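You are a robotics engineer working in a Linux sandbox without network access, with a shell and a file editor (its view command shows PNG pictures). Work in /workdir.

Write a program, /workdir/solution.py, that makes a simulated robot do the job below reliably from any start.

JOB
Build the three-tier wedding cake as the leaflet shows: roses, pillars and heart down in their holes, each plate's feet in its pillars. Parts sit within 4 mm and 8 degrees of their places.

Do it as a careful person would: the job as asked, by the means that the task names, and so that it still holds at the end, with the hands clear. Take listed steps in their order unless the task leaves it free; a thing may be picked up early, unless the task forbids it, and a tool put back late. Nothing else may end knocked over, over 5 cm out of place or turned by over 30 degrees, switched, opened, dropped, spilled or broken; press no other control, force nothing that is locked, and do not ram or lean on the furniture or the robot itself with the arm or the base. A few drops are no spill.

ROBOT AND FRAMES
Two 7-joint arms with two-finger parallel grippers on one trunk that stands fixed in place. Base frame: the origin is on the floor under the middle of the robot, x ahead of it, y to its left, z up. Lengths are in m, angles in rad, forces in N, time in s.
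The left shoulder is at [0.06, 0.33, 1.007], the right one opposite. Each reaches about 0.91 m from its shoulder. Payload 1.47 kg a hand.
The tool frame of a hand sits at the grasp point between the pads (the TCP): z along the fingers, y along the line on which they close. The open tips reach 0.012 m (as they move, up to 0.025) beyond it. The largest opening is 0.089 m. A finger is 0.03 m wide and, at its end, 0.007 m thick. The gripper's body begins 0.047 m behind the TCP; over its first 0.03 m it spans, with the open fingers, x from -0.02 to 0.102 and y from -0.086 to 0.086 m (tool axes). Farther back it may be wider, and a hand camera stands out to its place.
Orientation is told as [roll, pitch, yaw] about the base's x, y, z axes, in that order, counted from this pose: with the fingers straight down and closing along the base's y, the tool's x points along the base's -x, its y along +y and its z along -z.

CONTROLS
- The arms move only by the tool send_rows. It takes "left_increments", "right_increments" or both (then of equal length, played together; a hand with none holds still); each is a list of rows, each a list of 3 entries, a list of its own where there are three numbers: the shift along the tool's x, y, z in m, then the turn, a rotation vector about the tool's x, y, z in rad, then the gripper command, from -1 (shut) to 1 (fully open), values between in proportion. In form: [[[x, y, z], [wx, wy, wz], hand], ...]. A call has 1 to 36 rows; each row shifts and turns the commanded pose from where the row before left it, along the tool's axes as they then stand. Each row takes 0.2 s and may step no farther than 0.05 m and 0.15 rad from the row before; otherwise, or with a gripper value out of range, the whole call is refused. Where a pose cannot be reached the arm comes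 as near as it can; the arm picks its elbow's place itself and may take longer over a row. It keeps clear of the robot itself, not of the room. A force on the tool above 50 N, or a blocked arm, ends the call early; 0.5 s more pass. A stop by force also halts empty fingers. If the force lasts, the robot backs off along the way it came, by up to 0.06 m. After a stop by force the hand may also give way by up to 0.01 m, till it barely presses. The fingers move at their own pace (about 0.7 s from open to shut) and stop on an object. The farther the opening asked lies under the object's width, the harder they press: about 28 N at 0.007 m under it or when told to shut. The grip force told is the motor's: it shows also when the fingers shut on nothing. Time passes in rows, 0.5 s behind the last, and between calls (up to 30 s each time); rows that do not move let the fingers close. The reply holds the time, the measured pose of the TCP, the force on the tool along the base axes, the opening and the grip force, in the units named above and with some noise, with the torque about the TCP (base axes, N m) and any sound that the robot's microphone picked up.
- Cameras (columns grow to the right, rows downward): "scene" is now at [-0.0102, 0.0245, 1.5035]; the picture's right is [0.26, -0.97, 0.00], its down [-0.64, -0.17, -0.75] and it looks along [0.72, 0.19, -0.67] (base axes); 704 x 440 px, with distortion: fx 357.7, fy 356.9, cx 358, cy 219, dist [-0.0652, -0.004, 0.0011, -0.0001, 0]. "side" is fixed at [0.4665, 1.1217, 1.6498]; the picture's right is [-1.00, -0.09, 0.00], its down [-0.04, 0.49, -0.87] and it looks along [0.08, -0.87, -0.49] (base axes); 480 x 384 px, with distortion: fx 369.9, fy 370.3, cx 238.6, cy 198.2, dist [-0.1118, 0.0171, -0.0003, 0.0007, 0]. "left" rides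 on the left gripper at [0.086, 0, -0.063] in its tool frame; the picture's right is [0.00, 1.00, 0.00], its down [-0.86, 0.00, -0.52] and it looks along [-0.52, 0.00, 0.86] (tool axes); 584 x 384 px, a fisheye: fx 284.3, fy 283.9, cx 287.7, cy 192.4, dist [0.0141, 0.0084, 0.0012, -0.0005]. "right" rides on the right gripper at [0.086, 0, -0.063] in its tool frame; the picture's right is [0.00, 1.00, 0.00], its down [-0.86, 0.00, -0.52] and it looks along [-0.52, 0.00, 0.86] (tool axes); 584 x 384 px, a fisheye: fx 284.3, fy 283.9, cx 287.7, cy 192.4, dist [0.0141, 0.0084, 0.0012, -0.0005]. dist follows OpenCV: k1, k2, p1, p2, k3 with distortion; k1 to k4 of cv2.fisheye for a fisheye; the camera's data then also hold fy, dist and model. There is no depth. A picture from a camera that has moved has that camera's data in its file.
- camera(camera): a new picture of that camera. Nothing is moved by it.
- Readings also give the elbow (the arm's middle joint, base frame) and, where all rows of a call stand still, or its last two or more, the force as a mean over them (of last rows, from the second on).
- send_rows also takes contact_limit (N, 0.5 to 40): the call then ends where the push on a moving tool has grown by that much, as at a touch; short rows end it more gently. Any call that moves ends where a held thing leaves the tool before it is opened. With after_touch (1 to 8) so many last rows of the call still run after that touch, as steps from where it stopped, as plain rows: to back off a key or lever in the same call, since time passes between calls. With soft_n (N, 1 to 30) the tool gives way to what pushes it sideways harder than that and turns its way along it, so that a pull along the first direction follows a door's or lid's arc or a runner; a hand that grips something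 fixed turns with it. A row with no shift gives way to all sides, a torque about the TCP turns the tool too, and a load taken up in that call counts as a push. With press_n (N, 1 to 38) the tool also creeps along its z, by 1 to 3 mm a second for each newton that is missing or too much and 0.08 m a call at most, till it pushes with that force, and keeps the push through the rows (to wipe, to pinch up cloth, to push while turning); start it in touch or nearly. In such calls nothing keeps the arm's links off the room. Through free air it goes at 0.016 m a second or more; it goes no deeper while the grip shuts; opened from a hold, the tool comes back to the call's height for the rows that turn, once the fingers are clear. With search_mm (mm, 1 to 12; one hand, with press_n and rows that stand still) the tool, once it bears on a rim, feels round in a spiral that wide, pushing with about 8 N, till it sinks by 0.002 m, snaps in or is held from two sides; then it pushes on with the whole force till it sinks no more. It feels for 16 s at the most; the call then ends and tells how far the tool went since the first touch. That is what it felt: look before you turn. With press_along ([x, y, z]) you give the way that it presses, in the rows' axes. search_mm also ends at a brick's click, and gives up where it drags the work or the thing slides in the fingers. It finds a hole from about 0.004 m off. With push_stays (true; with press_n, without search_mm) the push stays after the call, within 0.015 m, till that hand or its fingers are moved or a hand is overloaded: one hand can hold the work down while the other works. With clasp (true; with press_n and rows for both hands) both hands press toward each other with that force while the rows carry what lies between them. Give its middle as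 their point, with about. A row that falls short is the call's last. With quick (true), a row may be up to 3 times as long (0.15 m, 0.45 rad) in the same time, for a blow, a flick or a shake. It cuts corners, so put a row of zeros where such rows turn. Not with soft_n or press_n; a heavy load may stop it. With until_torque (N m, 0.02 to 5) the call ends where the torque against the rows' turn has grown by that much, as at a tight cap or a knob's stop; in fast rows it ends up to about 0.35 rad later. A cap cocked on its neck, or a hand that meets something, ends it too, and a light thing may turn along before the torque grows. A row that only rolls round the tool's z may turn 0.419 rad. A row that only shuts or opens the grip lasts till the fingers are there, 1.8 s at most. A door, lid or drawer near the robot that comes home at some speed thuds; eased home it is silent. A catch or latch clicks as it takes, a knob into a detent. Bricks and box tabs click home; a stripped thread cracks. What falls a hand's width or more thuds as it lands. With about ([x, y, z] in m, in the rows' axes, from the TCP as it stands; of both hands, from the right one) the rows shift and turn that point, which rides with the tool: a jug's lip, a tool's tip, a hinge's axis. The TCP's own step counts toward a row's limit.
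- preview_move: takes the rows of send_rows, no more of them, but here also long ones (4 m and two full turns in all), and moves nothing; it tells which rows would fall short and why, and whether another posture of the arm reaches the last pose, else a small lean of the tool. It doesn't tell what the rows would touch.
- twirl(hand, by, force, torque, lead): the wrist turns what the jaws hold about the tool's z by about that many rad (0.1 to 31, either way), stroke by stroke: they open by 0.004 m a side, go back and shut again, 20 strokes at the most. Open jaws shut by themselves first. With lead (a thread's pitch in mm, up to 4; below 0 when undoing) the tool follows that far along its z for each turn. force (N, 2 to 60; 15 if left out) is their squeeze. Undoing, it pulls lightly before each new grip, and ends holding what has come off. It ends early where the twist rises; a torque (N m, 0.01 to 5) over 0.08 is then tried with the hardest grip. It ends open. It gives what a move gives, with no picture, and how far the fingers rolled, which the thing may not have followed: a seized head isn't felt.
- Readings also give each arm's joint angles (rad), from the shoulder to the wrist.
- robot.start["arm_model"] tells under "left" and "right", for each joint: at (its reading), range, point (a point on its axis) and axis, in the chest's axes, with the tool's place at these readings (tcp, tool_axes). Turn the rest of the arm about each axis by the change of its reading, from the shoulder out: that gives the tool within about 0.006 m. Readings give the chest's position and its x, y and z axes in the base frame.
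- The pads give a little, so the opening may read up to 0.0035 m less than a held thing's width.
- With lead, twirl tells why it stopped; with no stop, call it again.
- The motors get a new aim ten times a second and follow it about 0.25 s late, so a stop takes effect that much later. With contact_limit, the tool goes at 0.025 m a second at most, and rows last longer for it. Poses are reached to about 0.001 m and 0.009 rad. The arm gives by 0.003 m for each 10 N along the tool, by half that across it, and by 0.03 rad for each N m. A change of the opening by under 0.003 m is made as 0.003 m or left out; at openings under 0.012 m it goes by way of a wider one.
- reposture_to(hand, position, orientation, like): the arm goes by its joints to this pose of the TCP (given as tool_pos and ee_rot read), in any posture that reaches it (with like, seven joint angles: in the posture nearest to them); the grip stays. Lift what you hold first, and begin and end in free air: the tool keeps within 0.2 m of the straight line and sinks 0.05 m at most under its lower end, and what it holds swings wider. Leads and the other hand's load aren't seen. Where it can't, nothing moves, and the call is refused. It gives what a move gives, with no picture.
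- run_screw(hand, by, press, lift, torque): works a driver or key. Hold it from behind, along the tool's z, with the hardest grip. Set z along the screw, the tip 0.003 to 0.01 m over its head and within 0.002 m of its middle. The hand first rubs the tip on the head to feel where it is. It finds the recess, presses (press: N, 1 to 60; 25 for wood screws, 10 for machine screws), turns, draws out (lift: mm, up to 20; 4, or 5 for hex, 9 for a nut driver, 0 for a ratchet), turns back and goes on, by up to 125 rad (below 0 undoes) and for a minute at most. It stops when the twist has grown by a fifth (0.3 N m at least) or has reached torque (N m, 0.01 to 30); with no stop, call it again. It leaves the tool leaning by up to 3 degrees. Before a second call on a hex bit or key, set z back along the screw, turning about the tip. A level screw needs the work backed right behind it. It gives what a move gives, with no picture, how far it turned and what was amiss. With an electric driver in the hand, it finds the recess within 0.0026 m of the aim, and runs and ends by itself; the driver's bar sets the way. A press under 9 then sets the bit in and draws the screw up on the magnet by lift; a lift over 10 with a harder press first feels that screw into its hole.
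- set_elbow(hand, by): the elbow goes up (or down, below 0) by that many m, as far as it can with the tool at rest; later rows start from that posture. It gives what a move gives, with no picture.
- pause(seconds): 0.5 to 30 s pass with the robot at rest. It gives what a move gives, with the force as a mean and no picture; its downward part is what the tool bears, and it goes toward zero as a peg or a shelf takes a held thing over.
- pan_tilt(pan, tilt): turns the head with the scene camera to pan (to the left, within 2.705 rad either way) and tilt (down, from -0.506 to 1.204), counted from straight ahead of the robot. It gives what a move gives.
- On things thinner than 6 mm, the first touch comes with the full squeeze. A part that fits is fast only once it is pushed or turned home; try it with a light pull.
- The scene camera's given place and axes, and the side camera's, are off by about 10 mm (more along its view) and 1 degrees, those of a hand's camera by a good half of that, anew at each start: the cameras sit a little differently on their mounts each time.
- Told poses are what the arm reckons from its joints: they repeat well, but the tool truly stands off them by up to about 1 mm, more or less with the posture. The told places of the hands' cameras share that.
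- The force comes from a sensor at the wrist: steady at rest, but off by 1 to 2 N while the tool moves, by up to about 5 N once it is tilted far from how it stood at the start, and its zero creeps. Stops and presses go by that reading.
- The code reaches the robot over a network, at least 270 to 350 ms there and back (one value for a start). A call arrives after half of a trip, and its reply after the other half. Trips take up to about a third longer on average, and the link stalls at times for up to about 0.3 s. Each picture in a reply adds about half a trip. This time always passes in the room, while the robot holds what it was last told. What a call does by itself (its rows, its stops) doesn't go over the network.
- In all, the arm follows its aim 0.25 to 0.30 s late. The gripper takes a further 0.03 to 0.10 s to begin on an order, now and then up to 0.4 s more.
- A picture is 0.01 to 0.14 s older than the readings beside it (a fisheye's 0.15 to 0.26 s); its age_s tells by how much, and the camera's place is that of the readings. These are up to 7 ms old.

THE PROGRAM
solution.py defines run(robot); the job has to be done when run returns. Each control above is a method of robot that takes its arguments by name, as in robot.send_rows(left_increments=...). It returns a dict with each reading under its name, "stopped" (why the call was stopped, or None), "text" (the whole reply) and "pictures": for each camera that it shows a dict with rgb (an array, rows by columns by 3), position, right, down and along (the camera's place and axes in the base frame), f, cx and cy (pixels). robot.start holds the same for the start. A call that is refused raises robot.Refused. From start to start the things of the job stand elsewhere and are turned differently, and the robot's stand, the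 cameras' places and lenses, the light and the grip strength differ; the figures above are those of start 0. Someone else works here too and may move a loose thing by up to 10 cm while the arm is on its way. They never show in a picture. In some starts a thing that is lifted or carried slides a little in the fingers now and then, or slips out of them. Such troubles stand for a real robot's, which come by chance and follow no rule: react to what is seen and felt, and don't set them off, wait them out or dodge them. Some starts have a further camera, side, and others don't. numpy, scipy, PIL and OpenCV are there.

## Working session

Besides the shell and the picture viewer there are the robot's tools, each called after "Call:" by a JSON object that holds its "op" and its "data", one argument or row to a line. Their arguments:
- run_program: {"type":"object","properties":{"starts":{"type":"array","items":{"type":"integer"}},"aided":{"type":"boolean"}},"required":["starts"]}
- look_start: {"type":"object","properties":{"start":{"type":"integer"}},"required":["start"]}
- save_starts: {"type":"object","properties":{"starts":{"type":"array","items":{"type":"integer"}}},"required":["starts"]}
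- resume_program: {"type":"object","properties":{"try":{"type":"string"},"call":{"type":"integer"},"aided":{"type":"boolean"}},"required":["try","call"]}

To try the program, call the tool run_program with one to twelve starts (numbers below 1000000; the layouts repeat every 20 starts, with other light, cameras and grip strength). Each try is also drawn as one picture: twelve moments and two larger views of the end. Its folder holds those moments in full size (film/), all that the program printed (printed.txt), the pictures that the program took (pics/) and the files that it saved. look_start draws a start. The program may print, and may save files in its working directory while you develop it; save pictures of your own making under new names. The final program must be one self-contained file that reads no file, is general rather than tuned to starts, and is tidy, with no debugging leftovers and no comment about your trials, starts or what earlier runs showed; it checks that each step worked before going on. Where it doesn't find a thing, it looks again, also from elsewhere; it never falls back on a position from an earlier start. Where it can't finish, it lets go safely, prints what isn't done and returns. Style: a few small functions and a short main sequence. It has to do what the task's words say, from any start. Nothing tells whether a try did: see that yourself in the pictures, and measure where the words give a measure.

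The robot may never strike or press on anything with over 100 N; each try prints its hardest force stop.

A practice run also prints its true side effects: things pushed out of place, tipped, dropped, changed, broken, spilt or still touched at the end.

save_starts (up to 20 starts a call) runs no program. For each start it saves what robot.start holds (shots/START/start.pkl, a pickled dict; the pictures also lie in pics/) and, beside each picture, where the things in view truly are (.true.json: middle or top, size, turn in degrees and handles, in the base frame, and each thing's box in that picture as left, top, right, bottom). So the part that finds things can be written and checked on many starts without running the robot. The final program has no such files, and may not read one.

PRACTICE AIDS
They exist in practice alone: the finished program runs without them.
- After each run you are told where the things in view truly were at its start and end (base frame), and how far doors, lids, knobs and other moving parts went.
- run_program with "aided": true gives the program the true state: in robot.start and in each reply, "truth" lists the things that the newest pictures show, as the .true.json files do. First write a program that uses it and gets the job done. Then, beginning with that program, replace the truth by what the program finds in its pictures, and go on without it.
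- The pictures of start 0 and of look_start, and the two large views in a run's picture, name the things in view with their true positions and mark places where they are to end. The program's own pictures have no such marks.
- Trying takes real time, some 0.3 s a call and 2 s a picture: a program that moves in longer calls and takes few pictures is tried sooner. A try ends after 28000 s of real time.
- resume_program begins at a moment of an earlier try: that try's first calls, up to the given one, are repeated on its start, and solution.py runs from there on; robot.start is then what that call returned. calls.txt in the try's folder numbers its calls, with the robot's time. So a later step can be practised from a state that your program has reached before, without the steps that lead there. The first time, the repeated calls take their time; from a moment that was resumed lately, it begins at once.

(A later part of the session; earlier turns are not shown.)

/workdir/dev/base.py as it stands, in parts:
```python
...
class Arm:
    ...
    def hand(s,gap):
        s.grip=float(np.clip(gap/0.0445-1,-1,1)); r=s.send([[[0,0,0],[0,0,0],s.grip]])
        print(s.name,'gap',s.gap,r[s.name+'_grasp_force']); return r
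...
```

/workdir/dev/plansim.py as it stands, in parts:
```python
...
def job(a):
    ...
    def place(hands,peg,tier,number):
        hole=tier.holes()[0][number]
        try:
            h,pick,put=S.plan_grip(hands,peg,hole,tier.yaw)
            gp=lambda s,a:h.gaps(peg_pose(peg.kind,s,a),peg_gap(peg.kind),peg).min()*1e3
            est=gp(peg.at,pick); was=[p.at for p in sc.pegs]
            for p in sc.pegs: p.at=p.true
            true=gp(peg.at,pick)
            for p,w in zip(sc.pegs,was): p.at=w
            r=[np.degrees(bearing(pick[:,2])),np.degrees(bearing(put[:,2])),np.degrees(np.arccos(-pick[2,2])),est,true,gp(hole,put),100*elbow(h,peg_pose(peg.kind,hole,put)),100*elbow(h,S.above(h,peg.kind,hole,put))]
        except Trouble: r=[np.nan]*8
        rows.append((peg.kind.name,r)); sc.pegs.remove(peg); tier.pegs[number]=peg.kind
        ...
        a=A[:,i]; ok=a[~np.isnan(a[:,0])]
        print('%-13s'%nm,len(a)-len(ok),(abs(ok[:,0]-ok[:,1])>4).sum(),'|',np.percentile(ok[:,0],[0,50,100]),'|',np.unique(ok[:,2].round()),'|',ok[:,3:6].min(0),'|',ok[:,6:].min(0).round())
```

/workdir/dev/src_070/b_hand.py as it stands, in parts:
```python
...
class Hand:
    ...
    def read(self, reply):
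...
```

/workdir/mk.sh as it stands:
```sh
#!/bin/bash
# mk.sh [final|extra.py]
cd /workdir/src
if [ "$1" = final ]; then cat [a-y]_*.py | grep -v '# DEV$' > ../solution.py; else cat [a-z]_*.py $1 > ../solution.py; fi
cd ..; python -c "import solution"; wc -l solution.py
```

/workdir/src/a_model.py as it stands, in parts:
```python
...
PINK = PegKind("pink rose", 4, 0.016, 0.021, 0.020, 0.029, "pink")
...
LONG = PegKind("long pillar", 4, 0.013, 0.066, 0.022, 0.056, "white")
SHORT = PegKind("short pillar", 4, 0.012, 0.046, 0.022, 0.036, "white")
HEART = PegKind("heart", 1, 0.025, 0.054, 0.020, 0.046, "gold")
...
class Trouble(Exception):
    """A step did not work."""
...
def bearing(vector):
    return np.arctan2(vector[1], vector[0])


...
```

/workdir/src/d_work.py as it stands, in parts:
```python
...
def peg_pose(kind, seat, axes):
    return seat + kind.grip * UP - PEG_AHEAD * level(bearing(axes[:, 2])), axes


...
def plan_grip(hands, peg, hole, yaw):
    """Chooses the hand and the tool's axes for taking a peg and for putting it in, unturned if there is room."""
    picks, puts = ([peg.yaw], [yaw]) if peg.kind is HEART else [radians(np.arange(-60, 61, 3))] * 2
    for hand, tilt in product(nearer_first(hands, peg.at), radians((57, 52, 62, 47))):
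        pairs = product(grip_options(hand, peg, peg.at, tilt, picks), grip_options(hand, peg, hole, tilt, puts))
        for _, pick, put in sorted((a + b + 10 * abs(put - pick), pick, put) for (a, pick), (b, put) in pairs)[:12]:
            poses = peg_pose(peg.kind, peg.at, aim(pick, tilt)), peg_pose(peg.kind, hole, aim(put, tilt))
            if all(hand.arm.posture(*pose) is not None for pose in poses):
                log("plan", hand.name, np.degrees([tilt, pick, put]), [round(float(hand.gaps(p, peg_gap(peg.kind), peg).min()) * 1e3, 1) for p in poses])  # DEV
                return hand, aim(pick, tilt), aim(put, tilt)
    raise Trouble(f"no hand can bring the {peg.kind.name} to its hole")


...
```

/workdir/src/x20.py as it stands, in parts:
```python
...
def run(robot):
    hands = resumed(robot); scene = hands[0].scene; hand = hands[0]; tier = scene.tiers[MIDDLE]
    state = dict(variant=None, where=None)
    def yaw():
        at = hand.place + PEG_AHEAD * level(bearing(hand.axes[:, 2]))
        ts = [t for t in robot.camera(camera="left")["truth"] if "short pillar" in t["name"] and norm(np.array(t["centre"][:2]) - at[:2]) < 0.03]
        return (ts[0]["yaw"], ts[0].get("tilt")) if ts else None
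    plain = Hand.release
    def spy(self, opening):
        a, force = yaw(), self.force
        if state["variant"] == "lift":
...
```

Call:
{"op": "resume_program", "data": {
  "try": "071_start186240",
  "call": 327,
  "aided": true
}}

```text
start 186240: the program crashed; ended at 596 s after 19 calls; force stops 0; side effects: pillar short is still touched; picture: runs/074_start186240/film.png
truly, at the start (base frame, m): bottom cake tier middle [0.777, 0.056, 0.779], turned -90.0 degrees; pink sugar rose middle [0.626, -0.348, 0.762], turned -90.0 degrees; pink sugar rose middle [0.626, -0.288, 0.762], turned -90.0 degrees; pink sugar rose middle [0.626, -0.228, 0.762], turned -90.0 degrees; pink sugar rose middle [0.627, -0.168, 0.762], turned -90.0 degrees; large red sugar rose middle [0.627, -0.108, 0.765], turned -90.0 degrees; long pillar middle [0.683, 0.232, 0.783], turned -90.0 degrees; long pillar middle [0.683, 0.294, 0.783], turned -90.0 degrees; long pillar middle [0.683, 0.356, 0.783], turned -90.0 degrees; long pillar middle [0.683, 0.418, 0.783], turned -90.0 degrees; middle cake tier middle [0.823, 0.321, 0.79], turned -90.0 degrees; small yellow sugar rose middle [0.696, -0.348, 0.76], turned -90.0 degrees; small yellow sugar rose middle [0.696, -0.288, 0.76], turned -90.0 degrees; small yellow sugar rose middle [0.696, -0.228, 0.76], turned -90.0 degrees; small yellow sugar rose middle [0.697, -0.168, 0.76], turned -90.0 degrees; short pillar middle [0.618, 0.232, 0.773], turned -90.0 degrees
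truly, at the end (base frame, m): bottom cake tier middle [0.777, 0.056, 0.779], turned -90.0 degrees; pink sugar rose middle [0.699, 0.057, 0.822], turned -90.0 degrees; pink sugar rose middle [0.778, -0.022, 0.822], turned -91.0 degrees; pink sugar rose middle [0.778, 0.136, 0.822], turned -91.0 degrees; pink sugar rose middle [0.857, 0.057, 0.822], turned -90.0 degrees; large red sugar rose middle [0.778, 0.057, 0.825], turned -90.0 degrees; long pillar middle [0.814, 0.019, 0.843], turned -90.0 degrees; long pillar middle [0.815, 0.093, 0.843], turned -90.0 degrees; long pillar middle [0.741, 0.019, 0.843], turned -91.0 degrees; long pillar middle [0.741, 0.093, 0.843], turned -90.0 degrees; middle cake tier middle [0.778, 0.055, 0.913], turned -90.0 degrees; small yellow sugar rose middle [0.726, 0.055, 0.945], turned -90.0 degrees; small yellow sugar rose middle [0.778, 0.004, 0.945], turned -90.0 degrees; small yellow sugar rose middle [0.778, 0.107, 0.945], turned -87.0 degrees; small yellow sugar rose middle [0.83, 0.055, 0.945], turned -91.0 degrees; short pillar middle [0.502, 0.078, 0.999], turned -91.0 degrees
Traceback (most recent call last):
  File "solution.py", line 1422, in run
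    home[:] = peg.at; goal = sight_hole(hand, tier, number, seat, put)
                             ~~~~~~~~~~^^^^^^^^^^^^^^^^^^^^^^^^^^^^^^^
  File "solution.py", line 935, in sight_hole
    hand.travel((start + rise * UP, axes))
    ~~~~~~~~~~~^^^^^^^^^^^^^^^^^^^^^^^^^^^
  File "solution.py", line 373, in travel
    self.carry(target)
    ~~~~~~~~~~^^^^^^^^
  File "solution.py", line 378, in carry
    self.move(*self.route(target), target, step=0.015, turn=0.05)
    ~~~~~~~~~^^^^^^^^^^^^^^^^^^^^^^^^^^^^^^^^^^^^^^^^^^^^^^^^^^^^
  File "solution.py", line 295, in move
    raise Trouble(f"the {self.name} arm did not arrive ({stopped or 'out of reach'})")
<run_path>.Trouble: the left arm did not arrive (out of reach)
```

```bash
cd /workdir && d=$(ls -d runs/* | tail -1) && echo $d && grep SPIN $d/log.txt | sed -E 's/ +/ /g'
```

```text
runs/074_start186240
```

```bash
cd /workdir && sed -E 's/ +/ /g' runs/074_start186240/log.txt | cut -c1-260 | tail -32; echo; awk '/=== peg short/{n++} n==1' runs/071_start186240/log.txt | sed -E 's/ +/ /g' | cut -c1-200 | head -20
```

```text
plan left [57. 9. 9.] [10.4, 5.7]
left reposture [0.6208 0.2306 0.8758] err [-0.223 -0.1705 -0.4257] q [ 1.13 0.56 -0.79 2.45 0.43 -0.56 0.3 ] dq 0.03 gap 0.0141 t 573.9 
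left rows 1 at [0.6212 0.2305 0.8463] err [ 0.177 -0.2705 0.0743] q [ 1.05 0.65 -0.71 2.43 0.4 -0.63 0.36] F [ 0.8 1.5 -0.1] gap 0.0141 t 574.9 G 0.0 
left rows 1 at [0.621 0.2305 0.846 ] err [-0.1115 -0.1353 -0.2628] q [ 1.05 0.64 -0.71 2.43 0.39 -0.63 0.36] F [0.8 1.7 0.2] gap 0.0349 t 576.3 G 0.0 
 picture 1 left
socket 0.831 [ 0.4 -0.6 0. ]
left rows 6 at [0.6072 0.2305 0.7981] err [ 0.1646 0.3208 -0.1257] q [ 0.99 0.78 -0.62 2.43 0.39 -0.75 0.45] F [ 0.4 1.9 -0.3] gap 0.0349 t 578.9 G 0.1 
left rows 1 at [0.607 0.2306 0.7979] err [-0.1177 0.2604 -0.2628] q [ 1. 0.78 -0.62 2.43 0.4 -0.74 0.44] F [0.5 1.9 0.2] gap 0.0225 t 580.5 G 28.1 
 picture 2 left
left rows 4 at [0.6066 0.231 0.831 ] err [-0.5177 0.6604 -1.1628] q [ 1.05 0.67 -0.68 2.47 0.42 -0.68 0.37] F [ 0.3 1.6 -0.2] gap 0.0225 t 582.5 G 27.7 
left rows 2 at [0.5473 0.2215 0.862 ] err [-0.3256 0.3914 0.4186] q [ 1.31 0.5 -0.79 2.66 0.57 -0.69 0.27] F [0.5 1.6 0.1] gap 0.0225 t 584.4 G 28.0 
REFUSED reposture (0.6, 0.7)
left rows 2 at [0.4885 0.2118 0.8916] err [ 0.2775 0.0135 -0.1907] q [ 1.63 0.29 -0.91 2.78 0.93 -0.7 -0. ] F [0.4 1.5 0.2] gap 0.0225 t 586.3 G 28.0 
left reposture [0.5314 0.1609 0.9266] err [ 0.4721 0.0079 -0.4622] q [ 0.56 0.25 0.25 2.44 1.29 -0.84 -0.56] dq 0.01 gap 0.0225 t 588.6 
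left reposture [0.5742 0.1098 0.9628] err [ 0.5667 -0.1978 0.4662] q [ 2. 0.76 -1.48 2.43 0.3 -0.07 0.68] dq 0.12 gap 0.0225 t 591.7 
REFUSED reposture (0.1, 0.2)
left rows 2 at [0.5149 0.1009 0.9924] err [0.5176 0.354 0.0662] q [ 2.36 0.82 -1.74 2.56 0.24 0.07 0.76] F [0.9 2.2 0. ] gap 0.0225 t 593.4 G 28.0 
REFUSED reposture (0.04, 0.1)
left rows 25 at [0.4914 0.0762 1.0238] err [-226.9053 58.6047 -9.0768] q [ 2.49 0.88 -1.84 2.51 0.27 0.23 0.75] F [0.5 1.4 0.3] gap 0.0225 t 596.2 G 28.0 

=== peg short pillar [0.6175 0.2325 0.7622] -> [0.8033 0.0311 0.9482]
plan left [57. 9. 9.] [10.4, 5.7]
right rows 2 at [0.6753 0.0496 1.0038] err [0.0735 0.3817 0.722 ] q [ 1.28 0.59 -0.82 1.85 -0. -0.07 0.51] F [0. 0.4 0. ] gap 0.038 t 571.2 G 0.1 
right reposture [ 0.6012 -0.4594 0.969 ] err [ 0.3188 0.1958 -0.2635] q [-0.35 0.09 0.04 2.57 -0.22 -0.57 0.11] dq 0.03 gap 0.038 t 574.1 
right rows 2 at [ 0.6601 -0.4699 0.9397] err [0.1303 0.1147 0.4365] q [-0.32 0.32 0.04 2.35 -0.16 -0.58 0.07] F [0.3 0.4 0.3] gap 0.038 t 575.3 G 0.0 
left reposture [0.6208 0.2309 0.8764] err [-0.223 0.1295 0.1743] q [ 1.14 0.56 -0.79 2.45 0.43 -0.56 0.29] dq 0.04 gap 0.0141 t 578.2 
left rows 1 at [0.6212 0.2309 0.8463] err [0.177 0.1295 0.0743] q [ 1.06 0.65 -0.71 2.43 0.4 -0.63 0.36] F [0.7 1.9 0.5] gap 0.0141 t 579.3 G 0.1 
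left rows 1 at [0.6209 0.2309 0.8461] err [-0.2115 0.0647 -0.1628] q [ 1.06 0.65 -0.71 2.43 0.4 -0.63 0.36] F [0.8 1.9 0.4] gap 0.0349 t 580.5 G 0.0 
 picture 81 left
socket 0.7929 [-0.4 -0.4 0. ]
left rows 6 at [0.607 0.2299 0.798 ] err [ 0.7646 -0.4792 -0.2257] q [ 0.99 0.78 -0.62 2.43 0.4 -0.74 0.45] F [0.6 1.3 0.6] gap 0.0349 t 583.0 G 0.0 
left rows 1 at [0.6068 0.23 0.798 ] err [ 0.1823 -0.1396 -0.1128] q [ 0.98 0.78 -0.61 2.44 0.38 -0.75 0.45] F [0.4 1.3 0. ] gap 0.0225 t 584.6 G 27.8 
 picture 82 left
left rows 4 at [0.6063 0.2304 0.8318] err [-0.3177 0.2604 -0.3128] q [ 1.04 0.66 -0.67 2.47 0.4 -0.69 0.37] F [0.6 1.8 0. ] gap 0.0225 t 586.6 G 27.9 
left rows 2 at [0.5472 0.2212 0.8619] err [ 0.0139 0.2437 -0.0564] q [ 1.31 0.5 -0.79 2.66 0.56 -0.69 0.27] F [0.8 1.7 0. ] gap 0.0225 t 588.0 G 27.6 
left reposture [0.6595 0.0081 1.0331] err [-0.0072 -0.1826 0.1188] q [ 1.68 0.77 -1.31 1.87 0.05 0.28 0.87] dq 0.02 gap 0.0225 t 590.3 
left rows 2 at [0.7197 0.018 1.0325] err [ 0.9315 0.3314 -0.4812] q [ 1.41 0.8 -1.15 1.66 0.07 0.29 0.81] F [0.7 1.7 0.2] gap 0.0225 t 591.5 G 27.9 
 picture 83 left
refresh 3 [-0.1296 -1.1511 -0.1562] -0.0611 [-0. -0.1 -0.1 0.2 0.1 -0.1]
left rows 7 at [0.7924 0.0281 1.0106] err [-0.2589 -0.0934 -0.225 ] q [ 1.1 0.94 -0.97 1.36 0.12 0.33 0.77] F [ 0.4 2.2 -0.1] gap 0.0225 t 594.2 G 27.9 
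```

```bash
cd /workdir && sed -i 's/^    state = dict(variant=None, where=None)/    state = dict(variant=None, where=None); hands[1].rest()/' src/x20.tpl && cat > dev/mk20.sh <<'E'
python3 - <<'P'
import base64
b=base64.b64encode(open('/workdir/runs/071_start186240/state_yellow_rose.pkl','rb').read())
open('/workdir/src/x20.py','w').write('RESUME = %r\n'%b+open('/workdir/src/x20.tpl').read())
P
cd /workdir; ./mk.sh x20.py
E
bash dev/mk20.sh
```

```text
1425 solution.py
```

Call:
{"op": "resume_program", "data": {
  "try": "071_start186240",
  "call": 327,
  "aided": true
}}

```text
start 186240: the program ran to its end; ended at 1484 s after 632 calls; force stops 0; side effects: none; picture: runs/075_start186240/film.png
truly, at the start (base frame, m): bottom cake tier middle [0.777, 0.056, 0.779], turned -90.0 degrees; pink sugar rose middle [0.626, -0.348, 0.762], turned -90.0 degrees; pink sugar rose middle [0.626, -0.288, 0.762], turned -90.0 degrees; pink sugar rose middle [0.626, -0.228, 0.762], turned -90.0 degrees; pink sugar rose middle [0.627, -0.168, 0.762], turned -90.0 degrees; large red sugar rose middle [0.627, -0.108, 0.765], turned -90.0 degrees; long pillar middle [0.683, 0.232, 0.783], turned -90.0 degrees; long pillar middle [0.683, 0.294, 0.783], turned -90.0 degrees; long pillar middle [0.683, 0.356, 0.783], turned -90.0 degrees; long pillar middle [0.683, 0.418, 0.783], turned -90.0 degrees; middle cake tier middle [0.823, 0.321, 0.79], turned -90.0 degrees; small yellow sugar rose middle [0.696, -0.348, 0.76], turned -90.0 degrees; small yellow sugar rose middle [0.696, -0.288, 0.76], turned -90.0 degrees; small yellow sugar rose middle [0.696, -0.228, 0.76], turned -90.0 degrees; small yellow sugar rose middle [0.697, -0.168, 0.76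], turned -90.0 degrees; short pillar middle [0.618, 0.232, 0.773], turned -90.0 degrees
truly, at the end (base frame, m): bottom cake tier middle [0.777, 0.056, 0.779], turned -90.0 degrees; pink sugar rose middle [0.699, 0.057, 0.822], turned -90.0 degrees; pink sugar rose middle [0.778, -0.022, 0.822], turned -91.0 degrees; pink sugar rose middle [0.778, 0.136, 0.822], turned -91.0 degrees; pink sugar rose middle [0.857, 0.057, 0.822], turned -90.0 degrees; large red sugar rose middle [0.778, 0.057, 0.825], turned -90.0 degrees; long pillar middle [0.814, 0.02, 0.843], turned -90.0 degrees; long pillar middle [0.814, 0.094, 0.843], turned -90.0 degrees; long pillar middle [0.74, 0.02, 0.843], turned -92.0 degrees; long pillar middle [0.741, 0.094, 0.843], turned -90.0 degrees; middle cake tier middle [0.777, 0.058, 0.913], turned -91.0 degrees; small yellow sugar rose middle [0.725, 0.058, 0.945], turned -90.0 degrees; small yellow sugar rose middle [0.777, 0.006, 0.945], turned -91.0 degrees; small yellow sugar rose middle [0.778, 0.109, 0.945], turned -88.0 degrees; small yellow sugar rose middle [0.83, 0.056, 0.945], turned -92.0 degrees; short pillar middle [0.617, 0.232, 0.773], turned -105.0 degrees
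```

```bash
cd /workdir && d=$(ls -d runs/* | tail -1) && echo $d && grep SPIN $d/log.txt | sed -E 's/ +/ /g'
```

```text
runs/075_start186240
SPIN plain cake (-90.0, 0) (-90.0, 1) (-91.0, 0) (-91.0, 0) [-0.3 -0.7 -0.2]
SPIN plain holder (-92.0, 1) (-91.0, 0) (-91.0, 0) (-91.0, 0) [0.2 0. 0.1]
SPIN plain cake None (-90.0, 0) (-90.0, 0) (-90.0, 0) [-0.3 0.3 0.5]
SPIN plain holder (-89.0, 1) None None None [0.3 0.3 1.3]
SPIN plain cake None (-90.0, 0) (-90.0, 0) (-90.0, 0) [-0.4 0.7 0. ]
SPIN plain holder (-89.0, 1) None None None [0.1 0.1 0.9]
SPIN plain cake None (-90.0, 0) (-90.0, 0) (-90.0, 0) [-0.2 -0.5 -0.4]
SPIN plain holder (-90.0, 1) (-90.0, 1) (-91.0, 0) None [0.3 0.6 0.9]
SPIN plain cake (-92.0, 0) (-92.0, 0) (-93.0, 0) (-93.0, 0) [ 0.3 0.3 -0.1]
SPIN plain holder (-94.0, 1) (-95.0, 1) (-95.0, 0) (-95.0, 0) [-0.3 -0.2 0.8]
SPIN plain cake None (-88.0, 1) (-88.0, 0) (-88.0, 0) [ 0. -0.5 0. ]
SPIN plain holder (-87.0, 0) None None None [ 0. -0.1 0.5]
SPIN plain cake None (-88.0, 1) (-88.0, 0) (-88.0, 0) [-0.1 -0.2 0.6]
SPIN plain holder (-88.0, 1) None None None [-0.2 0. 1.1]
SPIN plain cake None (-97.0, 1) (-98.0, 0) (-98.0, 0) [-0.2 0. 0.2]
SPIN plain holder (-99.0, 1) (-99.0, 1) (-99.0, 0) None [-0.1 0.3 0.3]
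SPIN plain cake (-95.0, 0) (-95.0, 0) (-97.0, 0) (-97.0, 0) [ 0. -0.8 0. ]
SPIN plain holder (-97.0, 0) (-110.0, 1) (-110.0, 0) (-110.0, 0) [ 0.5 -0.2 0.4]
SPIN plain cake None (-87.0, 1) (-87.0, 0) (-87.0, 0) [-0.6 -1.1 0.7]
SPIN plain holder (-87.0, 1) None None None [-0.9 0.6 3.3]
SPIN plain cake None (-72.0, 0) (-71.0, 0) (-71.0, 0) [ 0. -0.5 0.7]
SPIN plain holder (-71.0, 0) None None None [-0.1 0.3 1.2]
SPIN plain cake None (-112.0, 1) (-111.0, 0) (-111.0, 0) [ 0.8 -0.2 0.6]
SPIN plain holder (-111.0, 1) (-111.0, 1) (-111.0, 0) None [-0.5 -0.2 3.4]
SPIN plain cake (-109.0, 0) (-107.0, 1) (-104.0, 0) (-104.0, 0) [-0.2 0.8 0.1]
SPIN plain holder (-105.0, 0) (-105.0, 0) (-105.0, 0) (-105.0, 0) [0.1 0.1 0.7]
SPIN plain cake None (-86.0, 1) (-85.0, 0) (-85.0, 0) [ 0.3 -1. 0.5]
SPIN plain holder (-85.0, 0) None None None [-0.1 -0.2 2.1]
SPIN plain cake None (-71.0, 0) (-70.0, 0) (-70.0, 0) [ 0.5 -1.4 2.5]
SPIN plain holder (-70.0, 0) None None None [-0.5 0. 2.7]
SPIN plain cake None (-110.0, 1) (-110.0, 0) (-110.0, 0) [ 0.1 -0.2 0.5]
SPIN plain holder (-109.0, 1) (-109.0, 1) (-109.0, 0) None [0.2 0.6 0.9]
```

```bash
cd /workdir && python3 - <<'E'
def sub(p,a,b):
    s=open(p).read(); assert s.count(a)==1,(p,a,s.count(a)); open(p,'w').write(s.replace(a,b))
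sub('src/d_work.py','''    picks, puts = ([peg.yaw], [yaw]) if peg.kind is HEART else [radians(np.arange(-60, 61, 3))] * 2
''','''    def cost(pick, put):  # a pillar rolls between the pads unless they close square to the kit
        return 10 * abs(put - pick) + 10 * max(0.0, abs(pick - yaw) - radians(3)) * (peg.kind in (LONG, SHORT))

    picks, puts = ([peg.yaw], [yaw]) if peg.kind is HEART else [yaw + radians(np.arange(-60, 61, 3))] * 2
''')
sub('src/d_work.py','''sorted((a + b + 10 * abs(put - pick), pick, put)''','''sorted((a + b + cost(pick, put), pick, put)''')
sub('dev/plansim.py','r=[np.degrees(bearing(pick[:,2])),np.degrees(bearing(put[:,2])),','r=[np.degrees(bearing(pick[:,2])-tier.yaw),np.degrees(bearing(put[:,2])-tier.yaw),')
sub('dev/plansim.py',"ok[:,6:].min(0).round())","ok[:,6:].min(0).round(),'| med room',np.median(ok[:,3:6],0))")
E
./mk.sh && python3 dev/plansim.py 1.2 3 1
```

```text
1392 solution.py
name  fails turned | pick min/med/max | tilts | room est min, true min, put min | elbow put min, above min
pink rose     0 0 | [-9.  9. 24.] | [57. 62.] | [ 1.2 -0.3  4. ] | [75. 76.] | med room [3.1 2.5 4. ]
pink rose     0 0 | [ 6.  9. 12.] | [57.] | [3.6 1.6 4. ] | [82. 77.] | med room [4. 4. 4.]
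red rose      0 0 | [18. 24. 30.] | [57.] | [6.7 6.7 6.7] | [131. 121.] | med room [6.7 6.7 6.7]
pink rose     0 0 | [-0.  9. 12.] | [57.] | [3.5 1.6 4. ] | [149. 141.] | med room [4. 4. 4.]
pink rose     0 0 | [ 6. 12. 21.] | [57.] | [4. 4. 4.] | [169. 162.] | med room [4. 4. 4.]
long pillar   0 0 | [-3.  0.  3.] | [57.] | [7.4 6.2 9.7] | [114. 102.] | med room [8.3 8.3 9.7]
long pillar   0 0 | [-3.  0.  3.] | [57.] | [7.3 6.1 9.7] | [137. 128.] | med room [8.3 8.3 9.7]
long pillar   0 0 | [-3.  0.  3.] | [57.] | [ 7.6  6.2 11. ] | [156. 149.] | med room [ 8.3  8.3 11.7]
long pillar   0 0 | [-3. -3.  0.] | [57.] | [14.5 14.5 11.7] | [178. 171.] | med room [14.5 14.5 12.9]
yellow rose   0 0 | [18. 27. 54.] | [57.] | [1.1 1.3 3.7] | [86. 78.] | med room [2.6 3.7 3.7]
yellow rose   0 0 | [15. 18. 24.] | [57.] | [3.7 3.7 3.7] | [114.  95.] | med room [3.7 3.7 3.7]
yellow rose   0 0 | [ 6. 12. 21.] | [57.] | [3.7 3.7 3.7] | [146. 134.] | med room [3.7 3.7 3.7]
yellow rose   0 0 | [ 6. 12. 18.] | [57.] | [3.7 3.7 3.7] | [159. 148.] | med room [3.7 3.7 3.7]
short pillar  0 0 | [3. 3. 3.] | [57.] | [8.1 8.4 3.2] | [121. 102.] | med room [8.4 8.5 3.2]
short pillar  0 0 | [-3. -3.  0.] | [57.] | [6.6 7.  1.9] | [144. 129.] | med room [8.1 7.8 3.2]
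short pillar  0 0 | [-3. -3.  0.] | [57.] | [6.3 7.  3. ] | [155. 142.] | med room [8.1 7.9 4.3]
short pillar  0 0 | [-0.  0.  0.] | [57.] | [10.4 10.4  3. ] | [167. 155.] | med room [10.4 10.4  3. ]
heart         0 0 | [-0.  0.  0.] | [57.] | [22.4 22.4 22.4] | [101.  75.] | med room [22.4 22.4 22.4]
```

```bash
cd /workdir && cat > src/x21.py <<'E'
_look_for_peg, _failed = look_for_peg, set()
def look_for_peg(hand, kind, near, axes):
    found = _look_for_peg(hand, kind, near, axes)
    if hand.scene.unconfirmed and kind in (PINK, SHORT, HEART) and kind not in _failed:
        _failed.add(kind); raise Trouble("practice: check of the " + kind.name)
    return found
E
./mk.sh x21.py
```

```text
1398 solution.py
```

Call:
{"op": "run_program", "data": {
  "starts": [186240,27342]
}}

```text
start 186240: the program ran to its end; ended at 940 s after 563 calls; force stops 0; side effects: none; picture: runs/076_start186240/film.png
truly, at the start (base frame, m): bottom cake tier middle [0.777, 0.056, 0.779], turned -90.0 degrees; pink sugar rose middle [0.626, -0.348, 0.762], turned -90.0 degrees; pink sugar rose middle [0.626, -0.288, 0.762], turned -90.0 degrees; pink sugar rose middle [0.626, -0.228, 0.762], turned -90.0 degrees; pink sugar rose middle [0.627, -0.168, 0.762], turned -90.0 degrees; large red sugar rose middle [0.627, -0.108, 0.765], turned -90.0 degrees; long pillar middle [0.683, 0.232, 0.783], turned -90.0 degrees; long pillar middle [0.683, 0.294, 0.783], turned -90.0 degrees; long pillar middle [0.683, 0.356, 0.783], turned -90.0 degrees; long pillar middle [0.683, 0.418, 0.783], turned -90.0 degrees; middle cake tier middle [0.823, 0.321, 0.79], turned -90.0 degrees; small yellow sugar rose middle [0.696, -0.348, 0.76], turned -90.0 degrees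; small yellow sugar rose middle [0.696, -0.288, 0.76], turned -90.0 degrees; small yellow sugar rose middle [0.696, -0.228, 0.76], turned -90.0 degrees; small yellow sugar rose middle [0.697, -0.168, 0.76], turned -90.0 degrees; short pillar middle [0.618, 0.232, 0.773], turned -90.0 degrees
truly, at the end (base frame, m): bottom cake tier middle [0.777, 0.056, 0.779], turned -90.0 degrees; pink sugar rose middle [0.699, 0.057, 0.822], turned -90.0 degrees; pink sugar rose middle [0.778, -0.023, 0.822], turned -91.0 degrees; pink sugar rose middle [0.778, 0.136, 0.822], turned -91.0 degrees; pink sugar rose middle [0.857, 0.057, 0.822], turned -90.0 degrees; large red sugar rose middle [0.778, 0.057, 0.825], turned -90.0 degrees; long pillar middle [0.814, 0.02, 0.843], turned -90.0 degrees; long pillar middle [0.814, 0.094, 0.843], turned -90.0 degrees; long pillar middle [0.741, 0.02, 0.843], turned -90.0 degrees; long pillar middle [0.741, 0.093, 0.843], turned -91.0 degrees; middle cake tier middle [0.778, 0.058, 0.913], turned -90.0 degrees; small yellow sugar rose middle [0.726, 0.058, 0.945], turned -90.0 degrees; small yellow sugar rose middle [0.778, 0.006, 0.945], turned -90.0 degrees; small yellow sugar rose middle [0.778, 0.11, 0.945], turned -90.0 degrees; short pillar middle [0.803, 0.032, 0.958], turned -90.0 degrees; short pillar middle [0.804, 0.083, 0.958], turned -90.0 degrees
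Trouble: practice: check of the pink rose
Trouble: practice: check of the short pillar
Trouble: practice: check of the heart
The cake is built.

start 27342: the program ran to its end; ended at 958 s after 566 calls; force stops 0; side effects: none; picture: runs/076_start27342/film.png
truly, at the start (base frame, m): bottom cake tier middle [0.784, 0.051, 0.779], turned -88.0 degrees; pink sugar rose middle [0.645, -0.358, 0.762], turned -88.0 degrees; pink sugar rose middle [0.644, -0.298, 0.762], turned -88.0 degrees; pink sugar rose middle [0.642, -0.238, 0.762], turned -88.0 degrees; pink sugar rose middle [0.64, -0.178, 0.762], turned -88.0 degrees; large red sugar rose middle [0.639, -0.118, 0.765], turned -88.0 degrees; long pillar middle [0.684, 0.223, 0.783], turned -88.0 degrees; long pillar middle [0.682, 0.285, 0.783], turned -88.0 degrees; long pillar middle [0.68, 0.347, 0.783], turned -88.0 degrees; long pillar middle [0.679, 0.409, 0.783], turned -88.0 degrees; middle cake tier middle [0.821, 0.317, 0.79], turned -88.0 degrees; small yellow sugar rose middle [0.715, -0.356, 0.76], turned -88.0 degrees; small yellow sugar rose middle [0.714, -0.296, 0.76], turned -88.0 degrees; small yellow sugar rose middle [0.712, -0.236, 0.76], turned -88.0 degrees; small yellow sugar rose middle [0.71, -0.176, 0.76], turned -88.0 degrees; short pillar middle [0.619, 0.221, 0.773], turned -88.0 degrees
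truly, at the end (base frame, m): bottom cake tier middle [0.784, 0.051, 0.779], turned -88.0 degrees; pink sugar rose middle [0.705, 0.049, 0.822], turned -89.0 degrees; pink sugar rose middle [0.787, -0.028, 0.822], turned -89.0 degrees; pink sugar rose middle [0.782, 0.131, 0.822], turned -89.0 degrees; pink sugar rose middle [0.863, 0.054, 0.822], turned -88.0 degrees; long pillar middle [0.822, 0.016, 0.843], turned -88.0 degrees; long pillar middle [0.82, 0.089, 0.843], turned -89.0 degrees; long pillar middle [0.748, 0.014, 0.843], turned -89.0 degrees; long pillar middle [0.746, 0.087, 0.843], turned -82.0 degrees; middle cake tier middle [0.784, 0.051, 0.913], turned -89.0 degrees; small yellow sugar rose middle [0.732, 0.049, 0.945], turned -89.0 degrees; small yellow sugar rose middle [0.786, -0.001, 0.945], turned -89.0 degrees; small yellow sugar rose middle [0.783, 0.103, 0.945], turned -88.0 degrees; short pillar middle [0.811, 0.026, 0.958], turned -88.0 degrees; short pillar middle [0.81, 0.077, 0.958], turned -88.0 degrees; short pillar middle [0.76, 0.024, 0.958], turned -87.0 degrees
Trouble: practice: check of the pink rose
Trouble: practice: check of the short pillar
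Trouble: practice: check of the heart
The cake is built.
```

```bash
cd /workdir && python3 dev/audit.py 076 | grep "logs\|^elbow\|^off\|^share\|^search\|^room\|^route\|^refused\|^err pink" | cut -c1-130
```

```text
2 logs
elbow heart                  n=103   med   2.35  min 0.75 0.75 0.75 (076_186240)
elbow long pillar            n=111   med   2.18  min 1.21 1.32 1.32 (076_27342)
elbow middle tier            n=58    med   1.49  min 1.14 1.16 1.20 (076_186240)
elbow pink rose              n=162   med   2.35  min 0.76 0.76 0.78 (076_27342)
elbow red rose               n=28    med   2.19  min 0.79 0.93 1.34 (076_186240)
elbow short pillar           n=160   med   2.36  min 1.20 1.20 1.21 (076_27342)
elbow survey                 n=76    med   2.24  min 1.08 1.14 1.54 (076_27342)
elbow top tier               n=42    med   1.59  min 1.12 1.22 1.22 (076_27342)
elbow yellow rose            n=113   med   2.03  min 0.92 0.95 1.02 (076_27342)
err pink rose                n=156   med   0.55  max 1.51 1.63 1.94 (076_27342)
off heart pick               n=2     med   2.71  max 2.23 3.19 (076_186240)
off heart put                n=4     med   0.87  max 0.72 1.02 1.26 (076_186240)
off long pillar pick         n=8     med   0.54  max 0.85 1.00 1.08 (076_186240)
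off long pillar put          n=8     med   0.42  max 0.63 0.63 0.72 (076_27342)
off pink rose pick           n=8     med   1.54  max 2.15 2.17 2.33 (076_186240)
off pink rose put            n=10    med   1.85  max 1.93 2.01 2.21 (076_186240)
off red rose pick            n=2     med   0.41  max 0.39 0.43 (076_186240)
off red rose put             n=2     med   2.03  max 1.84 2.22 (076_186240)
off short pillar pick        n=8     med   0.85  max 1.08 1.26 1.52 (076_186240)
off short pillar put         n=10    med   0.66  max 0.89 1.02 1.02 (076_27342)
off yellow rose pick         n=8     med   0.89  max 1.16 1.24 2.00 (076_27342)
off yellow rose put          n=8     med   1.35  max 1.45 1.71 2.05 (076_186240)
room pick heart              n=2     med  22.40  min 22.40 22.40 (076_186240)
room pick long pillar        n=8     med   8.30  min 8.30 8.30 8.30 (076_186240)
room pick pink rose          n=8     med   4.00  min 1.50 3.60 4.00 (076_27342)
room pick red rose           n=2     med   6.70  min 6.70 6.70 (076_186240)
room pick short pillar       n=8     med   8.20  min 6.50 7.30 7.60 (076_27342)
room pick yellow rose        n=8     med   3.70  min 2.80 3.70 3.70 (076_186240)
room put heart               n=2     med  22.40  min 22.40 22.40 (076_186240)
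room put long pillar         n=8     med  10.70  min 9.70 9.70 9.70 (076_186240)
room put pink rose           n=8     med   4.00  min 4.00 4.00 4.00 (076_186240)
room put red rose            n=2     med   6.70  min 6.70 6.70 (076_186240)
room put short pillar        n=8     med   3.20  min 3.00 3.00 3.20 (076_186240)
room put yellow rose         n=8     med   3.70  min 3.70 3.70 3.70 (076_186240)
search heart                 n=6     med   0.95  min 0.90 0.94 0.95 (076_186240)
search long pillar           n=16    med   0.79  min 0.68 0.75 0.75 (076_27342)
search pink rose             n=14    med   0.91  min 0.85 0.85 0.87 (076_186240)
search red rose              n=4     med   0.92  min 0.91 0.92 0.92 (076_186240)
search short pillar          n=22    med   0.78  min 0.74 0.74 0.75 (076_186240)
search yellow rose           n=16    med   0.92  min 0.89 0.89 0.89 (076_27342)
share heart                  n=6     med   0.17  min 0.17 0.17 0.17 (076_186240) max 0.17 0.20 0.20 (076_27342)
share pink rose              n=18    med   0.84  min 0.82 0.82 0.83 (076_27342) max 0.87 0.87 0.88 (076_27342)
share red rose               n=4     med   0.82  min 0.80 0.80 0.84 (076_27342) max 0.80 0.84 0.84 (076_27342)
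share yellow rose            n=16    med   0.76  min 0.75 0.75 0.75 (076_27342) max 0.78 0.79 0.79 (076_27342)
```

```bash
cd /workdir && python3 - <<'E'
def sub(p,a,b):
    s=open(p).read(); assert s.count(a)==1,(p,a,s.count(a)); open(p,'w').write(s.replace(a,b))
sub('src/d_work.py','''    def cost(pick, put):  # a pillar rolls between the pads unless they close square to the kit
        return 10 * abs(put - pick) + 10 * max(0.0, abs(pick - yaw) - radians(3)) * (peg.kind in (LONG, SHORT))
''','''    def cost(pick, put):  # a pillar is gripped square to the kit, lest it roll between the pads
        return 10 * abs(put - pick) + 40 * (pick - yaw) ** 2 * (peg.kind in (LONG, SHORT))
''')
E
./mk.sh && python3 dev/plansim.py 1.2 2 1 | grep "pillar\|name"; ./mk.sh final && cp solution.py dev/final_d.py && md5sum solution.py && diff dev/final_c.py solution.py; awk 'length>120' solution.py | wc -l; grep -n "open(\|pickle\|log(\|truth\|DEV" solution.py | grep -v np.log; python3 -m pyflakes solution.py 2>&1 | head
```

```text
1392 solution.py
name  fails turned | pick min/med/max | tilts | room est min, true min, put min | elbow put min, above min
long pillar   0 0 | [-0.  0.  0.] | [57.] | [6.9 8.3 9.7] | [115. 102.] | med room [8.3 8.3 9.7]
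long pillar   0 0 | [-0.  0.  3.] | [57.] | [6.8 7.9 9.7] | [139. 129.] | med room [8.3 8.3 9.7]
long pillar   0 0 | [-0.  0.  3.] | [57.] | [ 7.1  7.9 11.7] | [156. 149.] | med room [ 8.3  8.3 11.7]
long pillar   0 0 | [-0.  0.  0.] | [57.] | [14.5 14.5 11.7] | [176. 169.] | med room [14.5 14.5 11.7]
short pillar  0 0 | [-0.  0.  0.] | [57.] | [7.8 8.1 1.9] | [125. 107.] | med room [8.1 8.1 1.9]
short pillar  0 0 | [-3. -3.  0.] | [57.] | [7.3 7.  1.9] | [142. 127.] | med room [8.1 8.  3.2]
short pillar  0 0 | [-3. -3.  0.] | [57.] | [7.4 7.2 3. ] | [156. 142.] | med room [8.1 8.  4.3]
short pillar  0 0 | [-0.  0.  0.] | [57.] | [10.4 10.4  3. ] | [167. 155.] | med room [10.4 10.4  3. ]
1312 solution.py
4baeab2d321f38e74ebf4f8bc0eae8a9  solution.py
120a121
>         self.unconfirmed = None  # hand, kind, hole and tool axes of a peg that is let go but not yet seen in place
591c592
<     return kind.height * (1.0 if kind.colour == "white" else 0.75 if kind is HEART else 0.6)
---
>     return kind.height * (1.0 if kind.colour == "white" else 0.75)
854c855,858
<     picks, puts = ([peg.yaw], [yaw]) if peg.kind is HEART else [radians(np.arange(-60, 61, 3))] * 2
---
>     def cost(pick, put):  # a pillar is gripped square to the kit, lest it roll between the pads
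>         return 10 * abs(put - pick) + 40 * (pick - yaw) ** 2 * (peg.kind in (LONG, SHORT))
> 
>     picks, puts = ([peg.yaw], [yaw]) if peg.kind is HEART else [yaw + radians(np.arange(-60, 61, 3))] * 2
857c861
<         for _, pick, put in sorted((a + b + 10 * abs(put - pick), pick, put) for (a, pick), (b, put) in pairs)[:12]:
---
>         for _, pick, put in sorted((a + b + cost(pick, put), pick, put) for (a, pick), (b, put) in pairs)[:12]:
865c869
<     """The pose with the camera straight over a peg and the fingers clear of it."""
---
>     """The pose with the fingers clear of a peg and the camera straight over it, or short of it at the end of reach."""
867c871,879
<     return seat + (kind.height + 0.038) * UP - camera * [1, 1, 0], axes
---
>     place = seat + (kind.height + 0.038) * UP - camera * [1, 1, 0]
>     if hand.arm.posture(place, axes) is None:
>         place[:2] = peg_pose(kind, seat, axes)[0][:2]
>     return place, axes
> 
> 
> def hover_over(hand, kind, seat, axes):
>     hand.travel(above(hand, kind, seat, axes))
>     hand.set_gap(peg_gap(kind))
889,890c901
<     hand.travel(above(hand, kind, peg.at, axes))
<     hand.set_gap(peg_gap(kind))
---
>     hover_over(hand, kind, peg.at, axes)
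955a967,974
> def confirm_peg(hand, kind, hole, axes):
>     """Looks whether a peg that was let go stands in its hole."""
>     hand.scene.unconfirmed = hand, kind, hole, axes
>     if norm(look_for_peg(hand, kind, hole, axes)[0] - hole) > 0.006:
>         raise Trouble(f"the {kind.name} does not stand in its hole")
>     hand.scene.unconfirmed = None
> 
> 
971,972d989
<     if norm(look_for_peg(hand, kind, hole, put)[0] - hole) > 0.006:
<         raise Trouble(f"the {kind.name} does not stand in its hole")
973a991
>     confirm_peg(hand, kind, hole, put)
1254a1273,1275
>     if scene.unconfirmed:
>         hover_over(*scene.unconfirmed)
>         confirm_peg(*scene.unconfirmed)
1274a1296
>     undone += [f"the {scene.unconfirmed[1].name} that was let go last"] if scene.unconfirmed else []
0
python3.13: No module named pyflakes
```

```bash
cd /workdir && awk '$2>748 && $2<752' runs/071_start186240/calls.txt && python3 - <<'P'
import base64
b=base64.b64encode(open('/workdir/runs/071_start186240/state_top_tier.pkl','rb').read())
open('/workdir/src/x22.py','w').write('RESUME = %r\n'%b+'''
_above = above
def above(hand, kind, seat, axes):
    place, _ = _above(hand, kind, seat, axes)
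    if hand.scene.unconfirmed: place[:2] = peg_pose(kind, seat, axes)[0][:2]
    return place, axes
''')
P
./mk.sh x22.py
```

```text
429 749.4 s send_rows
430 749.7 s camera
431 751.8 s reposture_to
1399 solution.py
```

Call:
{"op": "resume_program", "data": {
  "try": "071_start186240",
  "call": 430
}}

```text
start 186240: the program ran to its end; ended at 802 s after 33 calls; force stops 0; side effects: none; picture: runs/077_start186240/film.png
truly, at the start (base frame, m): bottom cake tier middle [0.777, 0.056, 0.779], turned -90.0 degrees; pink sugar rose middle [0.626, -0.348, 0.762], turned -90.0 degrees; pink sugar rose middle [0.626, -0.288, 0.762], turned -90.0 degrees; pink sugar rose middle [0.626, -0.228, 0.762], turned -90.0 degrees; pink sugar rose middle [0.627, -0.168, 0.762], turned -90.0 degrees; large red sugar rose middle [0.627, -0.108, 0.765], turned -90.0 degrees; long pillar middle [0.683, 0.232, 0.783], turned -90.0 degrees; long pillar middle [0.683, 0.294, 0.783], turned -90.0 degrees; long pillar middle [0.683, 0.356, 0.783], turned -90.0 degrees; long pillar middle [0.683, 0.418, 0.783], turned -90.0 degrees; middle cake tier middle [0.823, 0.321, 0.79], turned -90.0 degrees; small yellow sugar rose middle [0.696, -0.348, 0.76], turned -90.0 degrees; small yellow sugar rose middle [0.696, -0.288, 0.76], turned -90.0 degrees; small yellow sugar rose middle [0.696, -0.228, 0.76], turned -90.0 degrees; small yellow sugar rose middle [0.697, -0.168, 0.76], turned -90.0 degrees; short pillar middle [0.618, 0.232, 0.773], turned -90.0 degrees
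truly, at the end (base frame, m): bottom cake tier middle [0.777, 0.057, 0.779], turned -90.0 degrees; pink sugar rose middle [0.699, 0.057, 0.822], turned -90.0 degrees; pink sugar rose middle [0.778, -0.022, 0.822], turned -91.0 degrees; pink sugar rose middle [0.778, 0.136, 0.822], turned -91.0 degrees; pink sugar rose middle [0.857, 0.057, 0.822], turned -90.0 degrees; long pillar middle [0.814, 0.019, 0.843], turned -90.0 degrees; long pillar middle [0.814, 0.093, 0.843], turned -88.0 degrees; long pillar middle [0.741, 0.019, 0.843], turned -93.0 degrees; long pillar middle [0.74, 0.094, 0.843], turned -103.0 degrees; middle cake tier middle [0.758, 0.047, 0.913], turned -114.0 degrees; small yellow sugar rose middle [0.711, 0.067, 0.945], turned -119.0 degrees; small yellow sugar rose middle [0.737, -0.001, 0.945], turned -114.0 degrees; small yellow sugar rose middle [0.779, 0.094, 0.945], turned -112.0 degrees; small yellow sugar rose middle [0.805, 0.025, 0.945], turned -117.0 degrees; short pillar middle [0.772, 0.013, 0.958], turned -128.0 degrees; short pillar middle [0.724, 0.033, 0.958], turned -99.0 degrees
The cake is built.
```

```bash
cd /workdir && d=$(ls -d runs/* | tail -1) && echo $d && grep "^blob\|^try\|TROUBLE" $d/log.txt; cp dev/final_d.py solution.py; md5sum solution.py
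```

```text
runs/077_start186240
blob heart 0.2008 [1.0628 1.5091 0.    ]
try [ 0. -0.  0.]
try [ 0. -3.  0.]
blob heart 0.1534 [ 3.2168  0.3342 -0.    ]
4baeab2d321f38e74ebf4f8bc0eae8a9  solution.py
```

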